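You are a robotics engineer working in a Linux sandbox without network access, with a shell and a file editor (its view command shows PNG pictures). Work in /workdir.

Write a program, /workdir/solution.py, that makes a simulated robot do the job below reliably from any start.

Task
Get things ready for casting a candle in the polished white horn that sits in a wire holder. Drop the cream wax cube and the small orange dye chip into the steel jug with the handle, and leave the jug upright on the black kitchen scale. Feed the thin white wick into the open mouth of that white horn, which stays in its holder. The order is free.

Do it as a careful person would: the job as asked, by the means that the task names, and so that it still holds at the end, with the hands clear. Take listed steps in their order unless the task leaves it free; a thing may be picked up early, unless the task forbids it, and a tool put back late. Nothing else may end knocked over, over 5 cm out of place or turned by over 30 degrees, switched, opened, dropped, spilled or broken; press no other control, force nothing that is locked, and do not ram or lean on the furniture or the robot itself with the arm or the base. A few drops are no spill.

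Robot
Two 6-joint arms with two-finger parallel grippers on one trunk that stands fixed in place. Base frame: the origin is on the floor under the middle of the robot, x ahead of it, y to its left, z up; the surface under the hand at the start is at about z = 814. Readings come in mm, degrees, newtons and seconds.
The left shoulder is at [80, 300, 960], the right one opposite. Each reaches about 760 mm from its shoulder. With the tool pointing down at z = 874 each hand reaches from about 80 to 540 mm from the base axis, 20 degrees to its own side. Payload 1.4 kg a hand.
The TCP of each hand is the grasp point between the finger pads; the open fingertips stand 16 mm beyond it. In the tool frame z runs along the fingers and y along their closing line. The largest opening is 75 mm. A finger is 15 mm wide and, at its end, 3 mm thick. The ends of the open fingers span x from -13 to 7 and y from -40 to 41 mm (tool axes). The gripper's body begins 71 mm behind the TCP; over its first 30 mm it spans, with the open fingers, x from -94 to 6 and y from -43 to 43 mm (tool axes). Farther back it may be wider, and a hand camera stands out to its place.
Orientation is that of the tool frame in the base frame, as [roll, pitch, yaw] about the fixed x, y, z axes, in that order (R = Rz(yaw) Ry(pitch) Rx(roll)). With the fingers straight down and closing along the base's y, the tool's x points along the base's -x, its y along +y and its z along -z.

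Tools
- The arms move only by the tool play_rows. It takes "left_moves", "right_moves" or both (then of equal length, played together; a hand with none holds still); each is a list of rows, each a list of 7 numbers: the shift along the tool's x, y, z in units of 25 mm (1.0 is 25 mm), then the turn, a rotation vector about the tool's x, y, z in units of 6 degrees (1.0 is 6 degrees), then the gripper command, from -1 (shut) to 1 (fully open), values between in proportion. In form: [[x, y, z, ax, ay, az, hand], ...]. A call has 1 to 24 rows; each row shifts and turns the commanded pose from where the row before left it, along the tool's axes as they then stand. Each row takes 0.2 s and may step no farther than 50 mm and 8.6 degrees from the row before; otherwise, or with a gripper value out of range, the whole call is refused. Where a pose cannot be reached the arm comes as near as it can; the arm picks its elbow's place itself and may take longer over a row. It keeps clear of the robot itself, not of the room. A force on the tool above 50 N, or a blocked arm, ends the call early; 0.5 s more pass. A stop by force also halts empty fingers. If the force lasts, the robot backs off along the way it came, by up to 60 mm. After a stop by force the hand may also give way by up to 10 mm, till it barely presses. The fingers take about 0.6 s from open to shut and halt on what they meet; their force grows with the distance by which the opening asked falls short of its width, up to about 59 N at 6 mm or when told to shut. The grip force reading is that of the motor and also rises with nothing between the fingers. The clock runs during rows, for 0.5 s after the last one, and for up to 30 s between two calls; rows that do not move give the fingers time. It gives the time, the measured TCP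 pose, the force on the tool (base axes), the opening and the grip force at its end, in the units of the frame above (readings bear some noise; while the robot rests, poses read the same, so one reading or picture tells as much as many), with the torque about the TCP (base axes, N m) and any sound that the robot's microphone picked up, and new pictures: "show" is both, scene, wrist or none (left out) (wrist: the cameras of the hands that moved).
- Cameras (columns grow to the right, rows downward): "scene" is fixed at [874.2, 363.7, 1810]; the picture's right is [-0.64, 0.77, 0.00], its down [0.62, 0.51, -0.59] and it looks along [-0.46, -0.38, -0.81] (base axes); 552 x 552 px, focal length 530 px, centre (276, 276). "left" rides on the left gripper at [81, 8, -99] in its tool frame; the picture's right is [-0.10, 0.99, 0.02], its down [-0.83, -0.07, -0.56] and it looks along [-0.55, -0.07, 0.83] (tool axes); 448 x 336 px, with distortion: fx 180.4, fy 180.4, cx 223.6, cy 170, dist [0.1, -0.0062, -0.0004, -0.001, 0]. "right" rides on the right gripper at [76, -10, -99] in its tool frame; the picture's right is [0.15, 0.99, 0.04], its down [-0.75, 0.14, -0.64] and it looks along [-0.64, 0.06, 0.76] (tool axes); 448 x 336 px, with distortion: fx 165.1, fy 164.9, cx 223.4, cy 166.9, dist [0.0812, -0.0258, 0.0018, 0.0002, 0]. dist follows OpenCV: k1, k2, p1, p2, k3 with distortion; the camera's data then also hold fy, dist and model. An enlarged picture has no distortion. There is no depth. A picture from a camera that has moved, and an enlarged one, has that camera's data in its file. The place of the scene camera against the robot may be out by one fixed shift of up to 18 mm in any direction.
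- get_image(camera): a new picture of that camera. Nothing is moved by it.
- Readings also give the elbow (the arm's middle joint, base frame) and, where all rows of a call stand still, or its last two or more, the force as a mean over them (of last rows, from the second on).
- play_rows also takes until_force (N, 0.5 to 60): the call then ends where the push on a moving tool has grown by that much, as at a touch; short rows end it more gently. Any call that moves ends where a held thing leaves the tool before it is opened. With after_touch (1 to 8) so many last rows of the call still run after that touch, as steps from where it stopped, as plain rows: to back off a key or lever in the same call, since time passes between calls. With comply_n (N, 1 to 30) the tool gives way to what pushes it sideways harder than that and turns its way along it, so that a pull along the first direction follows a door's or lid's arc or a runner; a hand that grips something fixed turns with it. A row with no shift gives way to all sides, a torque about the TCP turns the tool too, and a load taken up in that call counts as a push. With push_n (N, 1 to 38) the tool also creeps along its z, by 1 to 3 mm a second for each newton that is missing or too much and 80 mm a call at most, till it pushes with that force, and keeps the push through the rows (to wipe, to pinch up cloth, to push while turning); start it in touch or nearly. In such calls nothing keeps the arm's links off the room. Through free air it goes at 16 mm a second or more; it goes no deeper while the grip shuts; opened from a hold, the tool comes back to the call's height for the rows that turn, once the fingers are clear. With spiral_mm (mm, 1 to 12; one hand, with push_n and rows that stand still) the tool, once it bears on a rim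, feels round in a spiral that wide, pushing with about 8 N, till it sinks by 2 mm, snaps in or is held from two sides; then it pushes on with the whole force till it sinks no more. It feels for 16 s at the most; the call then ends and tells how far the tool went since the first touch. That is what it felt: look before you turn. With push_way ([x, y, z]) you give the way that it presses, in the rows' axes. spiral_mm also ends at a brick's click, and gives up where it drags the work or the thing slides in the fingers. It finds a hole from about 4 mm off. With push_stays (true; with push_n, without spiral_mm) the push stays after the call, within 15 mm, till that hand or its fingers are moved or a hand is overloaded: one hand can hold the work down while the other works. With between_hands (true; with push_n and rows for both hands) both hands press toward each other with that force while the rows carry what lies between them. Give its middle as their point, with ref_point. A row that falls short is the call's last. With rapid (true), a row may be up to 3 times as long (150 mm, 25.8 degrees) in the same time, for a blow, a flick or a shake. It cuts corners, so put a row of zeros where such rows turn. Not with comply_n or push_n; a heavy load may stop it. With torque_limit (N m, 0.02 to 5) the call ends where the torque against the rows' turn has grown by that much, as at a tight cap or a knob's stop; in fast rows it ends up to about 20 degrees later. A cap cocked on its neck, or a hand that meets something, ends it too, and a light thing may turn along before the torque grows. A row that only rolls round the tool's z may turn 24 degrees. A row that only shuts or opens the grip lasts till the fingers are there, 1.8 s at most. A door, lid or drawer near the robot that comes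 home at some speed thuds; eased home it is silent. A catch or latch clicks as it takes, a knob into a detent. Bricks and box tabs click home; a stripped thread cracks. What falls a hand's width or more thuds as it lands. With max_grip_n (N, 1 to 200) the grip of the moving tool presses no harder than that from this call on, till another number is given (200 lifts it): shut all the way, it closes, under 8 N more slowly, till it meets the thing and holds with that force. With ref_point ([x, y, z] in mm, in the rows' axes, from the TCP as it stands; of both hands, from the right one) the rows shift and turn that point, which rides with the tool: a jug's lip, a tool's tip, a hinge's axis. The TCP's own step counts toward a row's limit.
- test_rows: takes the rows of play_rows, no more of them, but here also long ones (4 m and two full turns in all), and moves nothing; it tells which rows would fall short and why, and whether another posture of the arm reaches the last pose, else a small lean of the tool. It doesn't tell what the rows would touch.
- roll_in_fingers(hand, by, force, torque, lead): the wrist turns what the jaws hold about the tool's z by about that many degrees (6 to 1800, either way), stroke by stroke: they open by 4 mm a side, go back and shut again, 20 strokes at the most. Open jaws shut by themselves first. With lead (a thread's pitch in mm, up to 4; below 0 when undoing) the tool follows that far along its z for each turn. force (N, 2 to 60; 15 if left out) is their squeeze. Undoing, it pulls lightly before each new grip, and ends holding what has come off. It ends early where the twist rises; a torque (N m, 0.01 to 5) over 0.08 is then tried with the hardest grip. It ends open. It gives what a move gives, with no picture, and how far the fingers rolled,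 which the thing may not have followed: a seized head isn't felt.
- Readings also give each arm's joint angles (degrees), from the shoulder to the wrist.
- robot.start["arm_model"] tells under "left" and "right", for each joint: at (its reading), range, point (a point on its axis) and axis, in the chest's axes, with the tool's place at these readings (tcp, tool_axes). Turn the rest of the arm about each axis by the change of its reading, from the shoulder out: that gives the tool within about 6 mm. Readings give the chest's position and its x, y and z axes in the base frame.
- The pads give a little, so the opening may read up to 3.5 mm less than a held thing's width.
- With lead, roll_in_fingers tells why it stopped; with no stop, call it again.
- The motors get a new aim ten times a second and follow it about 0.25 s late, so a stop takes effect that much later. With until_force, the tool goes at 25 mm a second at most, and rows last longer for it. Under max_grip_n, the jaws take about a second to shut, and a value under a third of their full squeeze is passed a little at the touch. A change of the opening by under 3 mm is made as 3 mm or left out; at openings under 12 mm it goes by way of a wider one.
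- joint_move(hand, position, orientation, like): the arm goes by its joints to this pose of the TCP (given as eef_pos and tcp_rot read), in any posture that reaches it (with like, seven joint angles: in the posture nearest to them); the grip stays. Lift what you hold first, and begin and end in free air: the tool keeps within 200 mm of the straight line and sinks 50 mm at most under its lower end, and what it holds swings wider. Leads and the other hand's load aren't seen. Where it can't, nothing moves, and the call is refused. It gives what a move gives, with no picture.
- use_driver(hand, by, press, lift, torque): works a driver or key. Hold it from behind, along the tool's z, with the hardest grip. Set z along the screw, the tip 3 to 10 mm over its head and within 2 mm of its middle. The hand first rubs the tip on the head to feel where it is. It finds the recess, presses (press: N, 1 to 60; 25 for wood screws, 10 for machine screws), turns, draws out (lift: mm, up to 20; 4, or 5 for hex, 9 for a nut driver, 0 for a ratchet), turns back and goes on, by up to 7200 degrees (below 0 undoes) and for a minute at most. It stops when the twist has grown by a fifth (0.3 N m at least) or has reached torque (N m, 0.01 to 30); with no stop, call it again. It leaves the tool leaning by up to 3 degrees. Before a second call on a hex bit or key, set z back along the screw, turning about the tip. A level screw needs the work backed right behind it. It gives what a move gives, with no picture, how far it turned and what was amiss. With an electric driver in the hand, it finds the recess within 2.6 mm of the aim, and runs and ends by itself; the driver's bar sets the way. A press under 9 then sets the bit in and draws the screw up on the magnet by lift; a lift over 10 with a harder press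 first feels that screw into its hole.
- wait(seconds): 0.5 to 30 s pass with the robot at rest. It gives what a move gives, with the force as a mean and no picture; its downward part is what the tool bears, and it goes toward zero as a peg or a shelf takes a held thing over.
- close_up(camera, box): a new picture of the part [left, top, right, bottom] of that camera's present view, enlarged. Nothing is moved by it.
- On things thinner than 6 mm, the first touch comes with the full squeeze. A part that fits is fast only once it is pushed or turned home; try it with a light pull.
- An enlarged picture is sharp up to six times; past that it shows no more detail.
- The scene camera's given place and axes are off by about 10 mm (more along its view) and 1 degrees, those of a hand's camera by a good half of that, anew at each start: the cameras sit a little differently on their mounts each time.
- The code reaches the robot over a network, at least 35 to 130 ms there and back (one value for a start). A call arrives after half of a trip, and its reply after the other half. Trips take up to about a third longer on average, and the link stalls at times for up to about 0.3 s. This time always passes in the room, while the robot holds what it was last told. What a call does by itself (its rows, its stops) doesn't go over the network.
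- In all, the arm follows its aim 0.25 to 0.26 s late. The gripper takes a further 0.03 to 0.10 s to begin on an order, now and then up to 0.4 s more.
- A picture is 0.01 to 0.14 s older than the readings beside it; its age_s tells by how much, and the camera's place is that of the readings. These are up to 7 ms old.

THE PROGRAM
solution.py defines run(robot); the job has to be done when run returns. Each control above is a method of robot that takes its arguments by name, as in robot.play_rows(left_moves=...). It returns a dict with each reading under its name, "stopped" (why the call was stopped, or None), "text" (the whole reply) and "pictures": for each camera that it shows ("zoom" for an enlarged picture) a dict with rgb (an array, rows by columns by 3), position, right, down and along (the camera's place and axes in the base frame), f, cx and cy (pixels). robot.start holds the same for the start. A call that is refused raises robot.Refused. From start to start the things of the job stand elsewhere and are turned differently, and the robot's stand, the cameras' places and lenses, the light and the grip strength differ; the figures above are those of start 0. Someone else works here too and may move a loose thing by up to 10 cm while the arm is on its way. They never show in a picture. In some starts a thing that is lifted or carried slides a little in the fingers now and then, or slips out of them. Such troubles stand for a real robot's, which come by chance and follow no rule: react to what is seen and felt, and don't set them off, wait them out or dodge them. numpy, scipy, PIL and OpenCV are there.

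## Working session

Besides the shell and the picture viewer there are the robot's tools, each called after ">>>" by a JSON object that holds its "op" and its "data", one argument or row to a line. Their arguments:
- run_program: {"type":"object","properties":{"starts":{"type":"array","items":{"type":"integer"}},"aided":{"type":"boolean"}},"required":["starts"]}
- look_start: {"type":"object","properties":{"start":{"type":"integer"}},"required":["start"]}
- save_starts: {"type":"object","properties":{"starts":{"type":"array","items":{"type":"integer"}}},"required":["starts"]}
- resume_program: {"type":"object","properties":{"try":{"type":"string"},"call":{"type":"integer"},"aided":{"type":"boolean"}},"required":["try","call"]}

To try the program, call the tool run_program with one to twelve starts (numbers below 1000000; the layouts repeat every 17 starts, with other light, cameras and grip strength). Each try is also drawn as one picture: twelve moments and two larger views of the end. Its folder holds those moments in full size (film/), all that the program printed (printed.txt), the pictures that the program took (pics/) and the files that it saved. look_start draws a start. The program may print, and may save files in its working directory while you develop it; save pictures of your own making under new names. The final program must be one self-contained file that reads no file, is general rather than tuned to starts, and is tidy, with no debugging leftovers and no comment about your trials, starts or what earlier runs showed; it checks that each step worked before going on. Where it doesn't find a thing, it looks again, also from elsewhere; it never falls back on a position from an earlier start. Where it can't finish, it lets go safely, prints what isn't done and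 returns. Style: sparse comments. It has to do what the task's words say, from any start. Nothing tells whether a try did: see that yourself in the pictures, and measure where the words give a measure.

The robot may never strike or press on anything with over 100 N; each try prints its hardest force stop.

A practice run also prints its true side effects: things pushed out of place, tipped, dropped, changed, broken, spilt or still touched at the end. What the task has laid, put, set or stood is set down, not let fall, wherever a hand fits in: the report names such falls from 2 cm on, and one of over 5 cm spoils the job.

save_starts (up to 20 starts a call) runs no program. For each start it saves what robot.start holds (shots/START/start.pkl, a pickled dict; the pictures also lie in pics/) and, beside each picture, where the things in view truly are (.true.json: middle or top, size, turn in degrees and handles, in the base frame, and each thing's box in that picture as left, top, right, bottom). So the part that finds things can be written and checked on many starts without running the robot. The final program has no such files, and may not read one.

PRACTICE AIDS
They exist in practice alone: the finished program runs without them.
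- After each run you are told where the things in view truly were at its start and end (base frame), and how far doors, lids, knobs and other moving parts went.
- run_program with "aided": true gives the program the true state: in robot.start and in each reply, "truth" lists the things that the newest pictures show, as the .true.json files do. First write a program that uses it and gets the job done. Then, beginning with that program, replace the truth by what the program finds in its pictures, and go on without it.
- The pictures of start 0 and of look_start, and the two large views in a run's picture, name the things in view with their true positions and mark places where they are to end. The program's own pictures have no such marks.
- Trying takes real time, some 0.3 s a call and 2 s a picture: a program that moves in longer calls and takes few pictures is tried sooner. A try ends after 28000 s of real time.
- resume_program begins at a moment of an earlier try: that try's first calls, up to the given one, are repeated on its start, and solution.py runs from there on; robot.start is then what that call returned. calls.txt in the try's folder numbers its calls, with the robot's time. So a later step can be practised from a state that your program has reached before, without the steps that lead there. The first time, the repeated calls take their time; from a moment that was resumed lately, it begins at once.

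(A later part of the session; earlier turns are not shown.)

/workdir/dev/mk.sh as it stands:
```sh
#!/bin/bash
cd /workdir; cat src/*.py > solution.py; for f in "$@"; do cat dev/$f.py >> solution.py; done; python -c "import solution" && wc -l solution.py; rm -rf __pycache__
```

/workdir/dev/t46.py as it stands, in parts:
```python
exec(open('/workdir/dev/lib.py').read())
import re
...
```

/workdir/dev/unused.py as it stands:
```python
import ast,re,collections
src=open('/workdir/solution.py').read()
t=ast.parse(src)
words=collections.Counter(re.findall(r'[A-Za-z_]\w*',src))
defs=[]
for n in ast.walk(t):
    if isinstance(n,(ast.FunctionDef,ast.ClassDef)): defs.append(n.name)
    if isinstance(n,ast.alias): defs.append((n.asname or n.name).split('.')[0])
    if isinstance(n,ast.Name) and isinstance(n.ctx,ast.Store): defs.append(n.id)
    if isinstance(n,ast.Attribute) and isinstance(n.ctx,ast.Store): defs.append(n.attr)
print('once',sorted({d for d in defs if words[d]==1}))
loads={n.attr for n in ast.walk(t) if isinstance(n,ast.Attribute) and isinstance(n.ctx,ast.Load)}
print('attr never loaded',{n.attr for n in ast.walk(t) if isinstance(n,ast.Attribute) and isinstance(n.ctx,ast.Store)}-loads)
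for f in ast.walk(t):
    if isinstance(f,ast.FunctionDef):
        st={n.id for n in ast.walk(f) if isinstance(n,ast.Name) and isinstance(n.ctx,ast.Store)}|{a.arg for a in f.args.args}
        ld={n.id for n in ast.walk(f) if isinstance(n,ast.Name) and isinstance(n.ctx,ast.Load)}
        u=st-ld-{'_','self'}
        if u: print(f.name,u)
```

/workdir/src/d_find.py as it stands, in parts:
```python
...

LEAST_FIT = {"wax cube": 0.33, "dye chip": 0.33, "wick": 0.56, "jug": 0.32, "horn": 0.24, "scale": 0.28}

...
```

```bash
cd /workdir && python - <<'E'
import sys; sys.path.insert(0,'/workdir/dev'); from ed import *
ed('src/d_find.py','LEAST_FIT = {"wax cube": 0.33,','LEAST_FIT = {"wax cube": 0.36,')
E
for f in runs/0{18,19,20,21,26,29,45}_*/log.txt; do awk -v f=$f '/==/{t=$3" "$4} /jaws 0/{j=$0} /left the tool/&&/!!/{print f, t, "|", j, "|", $1, $7,$8}' $f; done | cut -c1-150; echo; grep -c "left the tool\|has slid" runs/0{16,17,22,23,24,25,27,28,30,31,43,44}_*/printed.txt 2>/dev/null | grep -v ":0" | sed 's/runs.//; s/.printed.txt//' | tr '\n' ' '; ls -d runs/0{16,17,22,23,24,25,27,28,30,31,43,44}_* 2>/dev/null | wc -l; sed -n '/def jug_grips/,/def jug_move/p' src/g_plan.py | head -90
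```

```text
runs/019_start55/log.txt survey call |  195.7  jaws 0 -> 9.7 53.4 call 180 | 196.7 row 7
runs/020_start20/log.txt survey call |   44.0  jaws 0 -> 6.6 54.2 call 49 | 45.0 row 8
runs/020_start47/log.txt survey call |  407.9  jaws 0 -> 9.0 55.9 call 360 | 408.9 row 8
runs/020_start51/log.txt survey call |  125.0  jaws 0 -> 6.8 58.6 call 113 | 126.1 row 8
runs/020_start51/log.txt survey call |  430.5  jaws 0 -> 6.1 58.6 call 361 | 431.5 row 8
runs/021_start84/log.txt jug call |  163.2   jaws 0 -> 5.4 59.0 call 130 | 164.5 row 8
runs/026_start441012/log.txt jug call |  101.2   jaws 0 -> 5.8 60.0 call 96 | 102.5 row 7
runs/026_start441012/log.txt jug call |  201.2   jaws 0 -> 5.9 60.5 call 182 | 204.6 row 13
runs/045_start6801/log.txt jug call |  126.5   jaws 0 -> 5.5 51.3 call 103 | 129.7 row 6
runs/045_start6801/log.txt dye chip |  193.0   jaws 0 -> 5.2 51.2 call 163 | 237.5 row 2
runs/045_start6803/log.txt jug call |  167.1   jaws 0 -> 5.8 54.2 call 136 | 171.3 row 8

022_start211:1 022_start212:2 023_start213:1 023_start219:1 025_start441012:1 030_start3406:1 030_start3408:1 031_start3413:1 043_start6802:1 043_start6803:1 044_start6813:1 044_start6814:1 73
```

```bash
cd /workdir && bash dev/mk.sh && diff /tmp/solution_043.py solution.py; awk 'length>120' solution.py | wc -l; python dev/unused.py
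```

```text
1983 solution.py
768c768
<             middles = np.sign(outward @ axes.swapaxes(1, 2)) @ half
---
>             middles = (np.sign(outward @ axes.swapaxes(1, 2)) * (1 - np.eye(3))) @ half
1002c1002
< LEAST_FIT = {"wax cube": 0.33, "dye chip": 0.33, "wick": 0.56, "jug": 0.32, "horn": 0.24, "scale": 0.28}
---
> LEAST_FIT = {"wax cube": 0.36, "dye chip": 0.33, "wick": 0.56, "jug": 0.32, "horn": 0.24, "scale": 0.28}
0
once ['__call__']
attr never loaded set()
```

>>> {"op": "run_program", "data": {
  "starts": [170000,170001,170002,170003,170004,170005,170006,170007,170008]
}}

```text
start 170000: the program ran to its end; ended at 201 s after 160 calls; force stops 0; side effects: none; picture: runs/046_start170000/film.png
truly, at the start (base frame, mm): wax cube middle [528.0, -94.0, 827.0], turned 95.0 degrees; big wax jug middle [381.0, 222.0, 877.0], turned 32.0 degrees; dye chip middle [354.0, 27.0, 819.0], turned -167.0 degrees; kitchen scale pan top [498.0, -264.0, 832.0], turned -66.0 degrees; tabbed wick middle [586.0, -122.0, 866.0], turned -102.0 degrees; polished horn middle [755.0, -25.0, 953.0], turned -14.0 degrees; kitchen scale tare button middle [429.0, -352.0, 833.0], slid to -0.0 (shut 0.0, open 2.0); kitchen scale middle [482.0, -271.0, 823.0], turned -66.0 degrees; dye tray middle [527.0, 173.0, 818.0], turned -126.0 degrees; stirring stick middle [565.0, 486.0, 817.0], turned -68.0 degrees; slotted wick bar middle [623.0, -326.0, 817.0], turned -87.0 degrees; slotted wick bar middle [613.0, -207.0, 817.0], turned -82.0 degrees; lighter button middle [661.0, -301.0, 837.0], slid to -0.0 (shut 0.0, open 6.0); lighter safety slide middle [663.0, -274.0, 836.0], slid to -0.0 (shut 0.0, open 6.0); long lighter middle [661.0, -316.0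, 824.0], turned -93.0 degrees; wax tray middle [723.0, 156.0, 823.0], turned -91.0 degrees
truly, at the end (base frame, mm): wax cube middle [487.0, -261.0, 849.0], turned 98.0 degrees; big wax jug middle [519.0, -266.0, 895.0], turned -5.0 degrees; dye chip middle [536.0, -261.0, 843.0], turned 20.0 degrees; kitchen scale pan top [498.0, -264.0, 832.0], turned -66.0 degrees; tabbed wick middle [665.0, -8.0, 999.0], turned -71.0 degrees; polished horn middle [755.0, -25.0, 953.0], turned -14.0 degrees; kitchen scale tare button middle [429.0, -352.0, 833.0], slid to -0.0 (shut 0.0, open 2.0); kitchen scale middle [482.0, -271.0, 823.0], turned -66.0 degrees; dye tray middle [527.0, 173.0, 818.0], turned -126.0 degrees; stirring stick middle [565.0, 486.0, 817.0], turned -68.0 degrees; cow horn middle [401.0, -665.0, 832.0], turned -99.0 degrees; slotted wick bar middle [623.0, -326.0, 817.0], turned -87.0 degrees; lighter button middle [661.0, -301.0, 837.0], slid to -0.0 (shut 0.0, open 6.0); slotted wick bar middle [613.0, -207.0, 817.0], turned -82.0 degrees; lighter safety slide middle [663.0, -274.0, 836.0], slid to -0.0 (shut 0.0, open 6.0); long lighter middle [661.0, -316.0, 824.0], turned -93.0 degrees
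truly, parts that move: kitchen scale tare button slides from 0 (shut) to 2 (open) mm: -0 at the start, -0 to -0 on the way, -0 at the end; lighter button slides from 0 (shut) to 6 (open) mm: -0 at the start, -0 to -0 on the way, -0 at the end; lighter safety slide slides from 0 (shut) to 6 (open) mm: -0 at the start, -0 to -0 on the way, -0 at the end
Done.

start 170001: the program ran to its end; ended at 189 s after 155 calls; force stops 0; side effects: none; picture: runs/046_start170001/film.png
truly, at the start (base frame, mm): wax cube middle [475.0, -39.0, 847.0], turned -13.0 degrees; big wax jug middle [395.0, 144.0, 898.0], turned 136.0 degrees; dye chip middle [514.0, 41.0, 839.0], turned -120.0 degrees; kitchen scale pan top [402.0, -294.0, 852.0], turned -105.0 degrees; tabbed wick middle [541.0, -162.0, 887.0], turned -101.0 degrees; polished horn middle [746.0, -120.0, 975.0], turned -16.0 degrees; kitchen scale middle [385.0, -289.0, 843.0], turned -105.0 degrees; slotted wick bar middle [554.0, -252.0, 837.0], turned 87.0 degrees; slotted wick bar middle [535.0, -404.0, 837.0], turned -67.0 degrees; funnel middle [485.0, 339.0, 895.0], turned -89.0 degrees; lighter button middle [594.0, -294.0, 858.0], slid to -0.0 (shut 0.0, open 6.0); lighter safety slide middle [597.0, -267.0, 856.0], slid to -0.0 (shut 0.0, open 6.0); long lighter middle [592.0, -309.0, 844.0], turned -96.0 degrees; candle snuffer middle [643.0, -352.0, 852.0], turned -96.0 degrees; dye tray middle [565.0, 205.0, 838.0], turned -85.0 degrees; linseed oil bottle middle [439.0, -577.0, 906.0], turned 146.0 degrees
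truly, at the end (base frame, mm): big wax jug middle [424.0, -267.0, 916.0], turned 59.0 degrees; kitchen scale pan top [402.0, -294.0, 852.0], turned -105.0 degrees; tabbed wick middle [655.0, -91.0, 1022.0], turned -75.0 degrees; polished horn middle [746.0, -120.0, 975.0], turned -16.0 degrees; kitchen scale tare button middle [291.0, -320.0, 853.0], slid to -0.0 (shut 0.0, open 2.0); funnel middle [485.0, 339.0, 895.0], turned -89.0 degrees; kitchen scale middle [385.0, -289.0, 843.0], turned -105.0 degrees; oil bottle cap middle [439.0, -577.0, 974.0], turned 146.0 degrees; linseed oil bottle middle [439.0, -577.0, 906.0], turned 146.0 degrees; slotted wick bar middle [535.0, -404.0, 837.0], turned -67.0 degrees; slotted wick bar middle [554.0, -252.0, 837.0], turned 87.0 degrees; lighter button middle [594.0, -294.0, 858.0], slid to -0.0 (shut 0.0, open 6.0); lighter safety slide middle [597.0, -267.0, 856.0], slid to -0.0 (shut 0.0, open 6.0); dye tray middle [565.0, 205.0, 838.0], turned -85.0 degrees; long lighter middle [592.0, -309.0, 844.0], turned -96.0 degrees; cow horn middle [255.0, -671.0, 852.0], turned -110.0 degrees
truly, parts that move: lighter button slides from 0 (shut) to 6 (open) mm: -0 at the start, -0 to -0 on the way, -0 at the end; lighter safety slide slides from 0 (shut) to 6 (open) mm: -0 at the start, -0 to -0 on the way, -0 at the end; kitchen scale tare button slides from 0 (shut) to 2 (open) mm: -0 at the start, -0 to -0 on the way, -0 at the end
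Done.

start 170002: the program ran to its end; ended at 209 s after 157 calls; force stops 0; side effects: none; picture: runs/046_start170002/film.png
truly, at the start (base frame, mm): wax cube middle [480.0, 32.0, 806.0], turned 11.0 degrees; big wax jug middle [406.0, 165.0, 855.0], turned -52.0 degrees; dye chip middle [380.0, 43.0, 798.0], turned -122.0 degrees; kitchen scale pan top [435.0, -207.0, 810.0], turned -108.0 degrees; tabbed wick middle [541.0, -120.0, 844.0], turned -104.0 degrees; polished horn middle [710.0, -55.0, 929.0], turned -18.0 degrees; kitchen scale tare button middle [327.0, -226.0, 811.0], slid to -0.0 (shut 0.0, open 2.0); kitchen scale middle [419.0, -202.0, 802.0], turned -108.0 degrees; funnel middle [446.0, 420.0, 852.0], turned -159.0 degrees; slotted wick bar middle [535.0, -369.0, 796.0], turned -78.0 degrees; slotted wick bar middle [554.0, -193.0, 796.0], turned -94.0 degrees; dye tray middle [566.0, 218.0, 797.0], turned -144.0 degrees; lighter button middle [601.0, -236.0, 816.0], slid to -0.0 (shut 0.0, open 6.0); lighter safety slide middle [604.0, -210.0, 815.0], slid to -0.0 (shut 0.0, open 6.0); long lighter middle [599.0, -250.0, 803.0], turned -98.0 degrees; candle snuffer middle [635.0, -332.0, 811.0], turned -97.0 degrees
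truly, at the end (base frame, mm): wax cube middle [434.0, -207.0, 827.0], turned -84.0 degrees; big wax jug middle [426.0, -227.0, 872.0], turned -114.0 degrees; dye chip middle [444.0, -206.0, 844.0], turned -171.0 degrees; kitchen scale pan top [435.0, -207.0, 810.0], turned -108.0 degrees; tabbed wick middle [622.0, -29.0, 974.0], turned -92.0 degrees; polished horn middle [710.0, -55.0, 929.0], turned -18.0 degrees; funnel middle [446.0, 420.0, 852.0], turned -159.0 degrees; kitchen scale tare button middle [327.0, -226.0, 811.0], slid to -0.0 (shut 0.0, open 2.0); kitchen scale middle [419.0, -202.0, 802.0], turned -108.0 degrees; cow horn middle [263.0, -590.0, 811.0], turned -110.0 degrees; slotted wick bar middle [535.0, -369.0, 796.0], turned -78.0 degrees; oil bottle cap middle [571.0, 115.0, 927.0], turned -5.0 degrees; lighter button middle [601.0, -236.0, 816.0], slid to -0.0 (shut 0.0, open 6.0); slotted wick bar middle [554.0, -193.0, 796.0], turned -94.0 degrees; dye tray middle [566.0, 218.0, 797.0], turned -144.0 degrees; lighter safety slide middle [604.0, -210.0, 815.0], slid to -0.0 (shut 0.0, open 6.0)
truly, parts that move: kitchen scale tare button slides from 0 (shut) to 2 (open) mm: -0 at the start, -0 to -0 on the way, -0 at the end; lighter button slides from 0 (shut) to 6 (open) mm: -0 at the start, -0 to -0 on the way, -0 at the end; lighter safety slide slides from 0 (shut) to 6 (open) mm: -0 at the start, -0 to -0 on the way, -0 at the end
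Done.

start 170003: the program ran to its end; ended at 236 s after 185 calls; force stops 0; side effects: none; picture: runs/046_start170003/film.png
truly, at the start (base frame, mm): wax cube middle [456.0, 29.0, 822.0], turned 132.0 degrees; big wax jug middle [485.0, 202.0, 872.0], turned 120.0 degrees; dye chip middle [417.0, -78.0, 814.0], turned -69.0 degrees; kitchen scale pan top [441.0, -218.0, 826.0], turned -113.0 degrees; tabbed wick middle [583.0, -91.0, 860.0], turned -112.0 degrees; polished horn middle [780.0, -58.0, 946.0], turned -20.0 degrees; kitchen scale middle [425.0, -211.0, 818.0], turned -113.0 degrees; kitchen scale tare button middle [330.0, -227.0, 827.0], slid to -0.0 (shut 0.0, open 2.0); slotted wick bar middle [562.0, -315.0, 812.0], turned -116.0 degrees; funnel middle [484.0, -492.0, 869.0], turned 111.0 degrees; lighter button middle [626.0, -271.0, 832.0], slid to -0.0 (shut 0.0, open 6.0); slotted wick bar middle [591.0, -189.0, 812.0], turned -94.0 degrees; dye tray middle [611.0, 232.0, 813.0], turned -62.0 degrees; lighter safety slide middle [629.0, -245.0, 831.0], slid to -0.0 (shut 0.0, open 6.0); long lighter middle [624.0, -286.0, 819.0], turned -96.0 degrees; cow horn middle [297.0, -593.0, 827.0], turned -110.0 degrees
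truly, at the end (base frame, mm): wax cube middle [451.0, -235.0, 843.0], turned 49.0 degrees; big wax jug middle [444.0, -196.0, 889.0], turned 71.0 degrees; dye chip middle [430.0, -190.0, 836.0], turned 99.0 degrees; kitchen scale pan top [441.0, -218.0, 826.0], turned -113.0 degrees; tabbed wick middle [694.0, -26.0, 992.0], turned -113.0 degrees; polished horn middle [780.0, -58.0, 946.0], turned -20.0 degrees; kitchen scale tare button middle [330.0, -227.0, 827.0], slid to -0.0 (shut 0.0, open 2.0); funnel middle [484.0, -492.0, 869.0], turned 111.0 degrees; kitchen scale middle [425.0, -211.0, 818.0], turned -113.0 degrees; cow horn middle [297.0, -593.0, 827.0], turned -110.0 degrees; slotted wick bar middle [562.0, -315.0, 812.0], turned -116.0 degrees; lighter button middle [626.0, -271.0, 832.0], slid to -0.0 (shut 0.0, open 6.0); dye tray middle [611.0, 232.0, 813.0], turned -62.0 degrees; lighter safety slide middle [629.0, -245.0, 831.0], slid to -0.0 (shut 0.0, open 6.0); slotted wick bar middle [591.0, -189.0, 812.0], turned -94.0 degrees; long lighter middle [624.0, -286.0, 819.0], turned -96.0 degrees
truly, parts that move: kitchen scale tare button slides from 0 (shut) to 2 (open) mm: -0 at the start, -0 to -0 on the way, -0 at the end; lighter button slides from 0 (shut) to 6 (open) mm: -0 at the start, -0 to -0 on the way, -0 at the end; lighter safety slide slides from 0 (shut) to 6 (open) mm: -0 at the start, -0 to -0 on the way, -0 at the end
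Done.

start 170004: the program ran to its end; ended at 187 s after 150 calls; force stops 0; side effects: none; picture: runs/046_start170004/film.png
truly, at the start (base frame, mm): wax cube middle [316.0, 60.0, 804.0], turned -157.0 degrees; big wax jug middle [411.0, 139.0, 853.0], turned 112.0 degrees; dye chip middle [387.0, -34.0, 796.0], turned -10.0 degrees; kitchen scale pan top [452.0, -161.0, 808.0], turned -65.0 degrees; tabbed wick middle [573.0, -42.0, 841.0], turned -98.0 degrees; polished horn middle [727.0, 61.0, 926.0], turned 12.0 degrees; kitchen scale tare button middle [386.0, -248.0, 809.0], slid to -0.0 (shut 0.0, open 2.0); kitchen scale middle [437.0, -168.0, 800.0], turned -65.0 degrees; dye tray middle [530.0, 208.0, 795.0], turned -108.0 degrees; funnel middle [551.0, -451.0, 849.0], turned -80.0 degrees; slotted wick bar middle [594.0, -259.0, 794.0], turned -71.0 degrees; cow horn middle [395.0, -560.0, 809.0], turned -98.0 degrees; lighter button middle [635.0, -174.0, 814.0], slid to -0.0 (shut 0.0, open 6.0); slotted wick bar middle [589.0, -111.0, 794.0], turned -81.0 degrees; lighter safety slide middle [632.0, -148.0, 812.0], slid to -0.0 (shut 0.0, open 6.0); long lighter middle [637.0, -188.0, 801.0], turned -84.0 degrees
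truly, at the end (base frame, mm): wax cube middle [446.0, -168.0, 825.0], turned -175.0 degrees; big wax jug middle [464.0, -145.0, 869.0], turned 49.0 degrees; dye chip middle [480.0, -152.0, 820.0], turned -120.0 degrees; kitchen scale pan top [452.0, -161.0, 808.0], turned -65.0 degrees; polished horn middle [727.0, 61.0, 926.0], turned 12.0 degrees; kitchen scale tare button middle [386.0, -248.0, 809.0], slid to -0.0 (shut 0.0, open 2.0); cow horn middle [395.0, -560.0, 809.0], turned -98.0 degrees; funnel middle [551.0, -451.0, 849.0], turned -80.0 degrees; kitchen scale middle [437.0, -168.0, 800.0], turned -65.0 degrees; dye tray middle [530.0, 208.0, 795.0], turned -108.0 degrees; slotted wick bar middle [594.0, -259.0, 794.0], turned -71.0 degrees; stirring stick middle [467.0, 599.0, 794.0], turned -55.0 degrees; lighter button middle [635.0, -174.0, 814.0], slid to -0.0 (shut 0.0, open 6.0); lighter safety slide middle [632.0, -148.0, 812.0], slid to -0.0 (shut 0.0, open 6.0); slotted wick bar middle [589.0, -111.0, 794.0], turned -81.0 degrees
truly, parts that move: kitchen scale tare button slides from 0 (shut) to 2 (open) mm: -0 at the start, -0 to -0 on the way, -0 at the end; lighter button slides from 0 (shut) to 6 (open) mm: -0 at the start, -0 to -0 on the way, -0 at the end; lighter safety slide slides from 0 (shut) to 6 (open) mm: -0 at the start, -0 to -0 on the way, -0 at the end
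Done.

start 170005: the program ran to its end; ended at 194 s after 152 calls; force stops 0; side effects: none; picture: runs/046_start170005/film.png
truly, at the start (base frame, mm): wax cube middle [407.0, 34.0, 790.0], turned -170.0 degrees; big wax jug middle [357.0, 267.0, 839.0], turned -151.0 degrees; dye chip middle [443.0, 209.0, 782.0], turned -175.0 degrees; kitchen scale pan top [483.0, -78.0, 794.0], turned -84.0 degrees; tabbed wick middle [584.0, 18.0, 827.0], turned -82.0 degrees; polished horn middle [742.0, 103.0, 911.0], turned 22.0 degrees; dye tray middle [523.0, 279.0, 781.0], turned -25.0 degrees; cow horn middle [423.0, -505.0, 795.0], turned -97.0 degrees; kitchen scale tare button middle [393.0, -138.0, 795.0], slid to -0.0 (shut 0.0, open 2.0); wax tray middle [693.0, 331.0, 786.0], turned -83.0 degrees; slotted wick bar middle [583.0, -225.0, 780.0], turned -114.0 degrees; funnel middle [401.0, 501.0, 835.0], turned -108.0 degrees; kitchen scale middle [467.0, -80.0, 786.0], turned -84.0 degrees; stirring stick middle [521.0, 595.0, 780.0], turned -86.0 degrees; oak horn stand middle [738.0, 101.0, 868.0], turned 22.0 degrees; lighter button middle [658.0, -117.0, 800.0], slid to -0.0 (shut 0.0, open 6.0)
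truly, at the end (base frame, mm): wax cube middle [485.0, -86.0, 811.0], turned -147.0 degrees; big wax jug middle [467.0, -71.0, 855.0], turned 157.0 degrees; kitchen scale pan top [483.0, -78.0, 794.0], turned -84.0 degrees; tabbed wick middle [657.0, 71.0, 956.0], turned -82.0 degrees; polished horn middle [742.0, 103.0, 911.0], turned 22.0 degrees; funnel middle [401.0, 501.0, 835.0], turned -108.0 degrees; cow horn middle [423.0, -505.0, 795.0], turned -97.0 degrees; dye tray middle [523.0, 279.0, 781.0], turned -25.0 degrees; kitchen scale tare button middle [393.0, -138.0, 795.0], slid to -0.0 (shut 0.0, open 2.0); slotted wick bar middle [583.0, -225.0, 780.0], turned -114.0 degrees; kitchen scale middle [467.0, -80.0, 786.0], turned -84.0 degrees; stirring stick middle [521.0, 595.0, 780.0], turned -86.0 degrees
truly, parts that move: kitchen scale tare button slides from 0 (shut) to 2 (open) mm: -0 at the start, -0 to -0 on the way, -0 at the end; lighter button slides from 0 (shut) to 6 (open) mm: -0 at the start, -0 to -0 on the way, -0 at the end; lighter safety slide slides from 0 (shut) to 6 (open) mm: -0 at the start, -0 to -0 on the way, -0 at the end
Done.

start 170006: the program ran to its end; ended at 195 s after 158 calls; force stops 0; side effects: none; picture: runs/046_start170006/film.png
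truly, at the start (base frame, mm): wax cube middle [327.0, 52.0, 832.0], turned -39.0 degrees; big wax jug middle [389.0, 206.0, 883.0], turned -8.0 degrees; dye chip middle [548.0, 71.0, 824.0], turned 115.0 degrees; kitchen scale pan top [438.0, -173.0, 837.0], turned -99.0 degrees; tabbed wick middle [586.0, -28.0, 871.0], turned -104.0 degrees; polished horn middle [734.0, 56.0, 959.0], turned -9.0 degrees; dye tray middle [534.0, 254.0, 823.0], turned -63.0 degrees; linseed oil bottle middle [439.0, 387.0, 890.0], turned -172.0 degrees; kitchen scale tare button middle [331.0, -209.0, 838.0], slid to -0.0 (shut 0.0, open 2.0); kitchen scale middle [421.0, -170.0, 828.0], turned -99.0 degrees; funnel middle [506.0, -413.0, 879.0], turned -63.0 degrees; slotted wick bar middle [559.0, -274.0, 822.0], turned -140.0 degrees; wax tray middle [691.0, 329.0, 828.0], turned -65.0 degrees; cow horn middle [362.0, -574.0, 837.0], turned -101.0 degrees; lighter button middle [633.0, -186.0, 842.0], slid to -0.0 (shut 0.0, open 6.0); slotted wick bar middle [590.0, -119.0, 822.0], turned -84.0 degrees
truly, at the end (base frame, mm): wax cube middle [463.0, -181.0, 854.0], turned -30.0 degrees; big wax jug middle [469.0, -184.0, 900.0], turned -35.0 degrees; dye chip middle [423.0, -157.0, 846.0], turned 20.0 degrees; kitchen scale pan top [438.0, -173.0, 837.0], turned -99.0 degrees; tabbed wick middle [640.0, 72.0, 1005.0], turned -98.0 degrees; polished horn middle [734.0, 56.0, 959.0], turned -9.0 degrees; oil bottle cap middle [439.0, 387.0, 957.0], turned -172.0 degrees; linseed oil bottle middle [439.0, 387.0, 890.0], turned -172.0 degrees; funnel middle [506.0, -413.0, 879.0], turned -63.0 degrees; kitchen scale tare button middle [331.0, -209.0, 838.0], slid to -0.0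 (shut 0.0, open 2.0); cow horn middle [362.0, -574.0, 837.0], turned -101.0 degrees; kitchen scale middle [421.0, -170.0, 828.0], turned -99.0 degrees; dye tray middle [534.0, 254.0, 823.0], turned -63.0 degrees; slotted wick bar middle [559.0, -274.0, 822.0], turned -140.0 degrees; stirring stick middle [516.0, 577.0, 822.0], turned -87.0 degrees; lighter button middle [633.0, -186.0, 842.0], slid to -0.0 (shut 0.0, open 6.0)
truly, parts that move: kitchen scale tare button slides from 0 (shut) to 2 (open) mm: -0 at the start, -0 to -0 on the way, -0 at the end; lighter button slides from 0 (shut) to 6 (open) mm: -0 at the start, -0 to -0 on the way, -0 at the end; lighter safety slide slides from 0 (shut) to 6 (open) mm: -0 at the start, -0 to -0 on the way, -0 at the end
Done.

start 170007: the program ran to its end; ended at 256 s after 190 calls; force stops 0; side effects: none; picture: runs/046_start170007/film.png
truly, at the start (base frame, mm): wax cube middle [420.0, -21.0, 812.0], turned -68.0 degrees; big wax jug middle [483.0, 286.0, 863.0], turned 151.0 degrees; dye chip middle [544.0, 92.0, 804.0], turned 135.0 degrees; kitchen scale pan top [537.0, -118.0, 817.0], turned -79.0 degrees; tabbed wick middle [651.0, -20.0, 851.0], turned -104.0 degrees; polished horn middle [817.0, 11.0, 938.0], turned 6.0 degrees; kitchen scale tare button middle [451.0, -189.0, 818.0], slid to -0.0 (shut 0.0, open 2.0); funnel middle [510.0, -387.0, 859.0], turned -176.0 degrees; cow horn middle [381.0, -537.0, 817.0], turned -108.0 degrees; kitchen scale middle [521.0, -122.0, 808.0], turned -79.0 degrees; linseed oil bottle middle [583.0, 442.0, 870.0], turned -175.0 degrees; oil bottle cap middle [583.0, 442.0, 936.0], turned -175.0 degrees; dye tray middle [649.0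, 274.0, 804.0], turned -95.0 degrees; slotted wick bar middle [650.0, -252.0, 802.0], turned -102.0 degrees; slotted wick bar middle [663.0, -121.0, 802.0], turned -92.0 degrees; lighter button middle [706.0, -180.0, 823.0], slid to -0.0 (shut 0.0, open 6.0)
truly, at the end (base frame, mm): wax cube middle [534.0, -129.0, 834.0], turned -116.0 degrees; big wax jug middle [543.0, -95.0, 880.0], turned 78.0 degrees; dye chip middle [552.0, -94.0, 826.0], turned 170.0 degrees; kitchen scale pan top [537.0, -118.0, 817.0], turned -79.0 degrees; tabbed wick middle [723.0, 4.0, 983.0], turned -96.0 degrees; polished horn middle [817.0, 11.0, 938.0], turned 6.0 degrees; oil bottle cap middle [583.0, 442.0, 936.0], turned -175.0 degrees; cow horn middle [381.0, -537.0, 817.0], turned -108.0 degrees; funnel middle [510.0, -387.0, 859.0], turned -176.0 degrees; linseed oil bottle middle [583.0, 442.0, 870.0], turned -175.0 degrees; kitchen scale tare button middle [451.0, -189.0, 818.0], slid to -0.0 (shut 0.0, open 2.0); kitchen scale middle [521.0, -122.0, 808.0], turned -79.0 degrees; dye tray middle [649.0, 274.0, 804.0], turned -95.0 degrees; slotted wick bar middle [650.0, -252.0, 802.0], turned -102.0 degrees
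truly, parts that move: kitchen scale tare button slides from 0 (shut) to 2 (open) mm: -0 at the start, -0 to -0 on the way, -0 at the end; lighter button slides from 0 (shut) to 6 (open) mm: -0 at the start, -0 to -0 on the way, -0 at the end; lighter safety slide slides from 0 (shut) to 6 (open) mm: -0 at the start, -0 to -0 on the way, -0 at the end
Done.

start 170008: the program ran to its end; ended at 242 s after 188 calls; force stops 0; side effects: none; picture: runs/046_start170008/film.png
truly, at the start (base frame, mm): wax cube middle [370.0, -62.0, 831.0], turned -24.0 degrees; big wax jug middle [474.0, 279.0, 881.0], turned -68.0 degrees; dye chip middle [483.0, -28.0, 823.0], turned -12.0 degrees; kitchen scale pan top [449.0, -205.0, 836.0], turned -97.0 degrees; tabbed wick middle [570.0, -59.0, 870.0], turned -92.0 degrees; polished horn middle [773.0, 29.0, 957.0], turned -4.0 degrees; kitchen scale tare button middle [344.0, -245.0, 837.0], slid to -0.0 (shut 0.0, open 2.0); kitchen scale middle [432.0, -203.0, 827.0], turned -97.0 degrees; slotted wick bar middle [584.0, -323.0, 821.0], turned -133.0 degrees; slotted wick bar middle [581.0, -147.0, 821.0], turned 102.0 degrees; dye tray middle [564.0, 232.0, 822.0], turned -93.0 degrees; lighter button middle [674.0, -193.0, 842.0], slid to -0.0 (shut 0.0, open 6.0); lighter safety slide middle [677.0, -166.0, 840.0], slid to -0.0 (shut 0.0, open 6.0); long lighter middle [672.0, -207.0, 828.0], turned -97.0 degrees; linseed oil bottle middle [568.0, 113.0, 889.0], turned -59.0 degrees; oil bottle cap middle [568.0, 113.0, 955.0], turned -59.0 degrees
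truly, at the end (base frame, mm): wax cube middle [457.0, -204.0, 853.0], turned -6.0 degrees; big wax jug middle [441.0, -222.0, 899.0], turned -116.0 degrees; dye chip middle [451.0, -203.0, 870.0], turned 14.0 degrees; kitchen scale pan top [449.0, -205.0, 836.0], turned -97.0 degrees; tabbed wick middle [679.0, 35.0, 1002.0], turned -88.0 degrees; polished horn middle [773.0, 29.0, 957.0], turned -4.0 degrees; kitchen scale tare button middle [344.0, -245.0, 837.0], slid to -0.0 (shut 0.0, open 2.0); kitchen scale middle [432.0, -203.0, 827.0], turned -97.0 degrees; cow horn middle [367.0, -595.0, 836.0], turned -102.0 degrees; oil bottle cap middle [568.0, 113.0, 955.0], turned -59.0 degrees; slotted wick bar middle [584.0, -323.0, 821.0], turned -133.0 degrees; dye tray middle [564.0, 232.0, 822.0], turned -93.0 degrees; linseed oil bottle middle [568.0, 113.0, 889.0], turned -59.0 degrees; stirring stick middle [573.0, 565.0, 821.0], turned -53.0 degrees; slotted wick bar middle [581.0, -147.0, 821.0], turned 102.0 degrees; lighter button middle [674.0, -193.0, 842.0], slid to -0.0 (shut 0.0, open 6.0)
truly, parts that move: kitchen scale tare button slides from 0 (shut) to 2 (open) mm: -0 at the start, -0 to -0 on the way, -0 at the end; lighter button slides from 0 (shut) to 6 (open) mm: -0 at the start, -0 to -0 on the way, -0 at the end; lighter safety slide slides from 0 (shut) to 6 (open) mm: -0 at the start, -0 to -0 on the way, -0 at the end
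Done.
```

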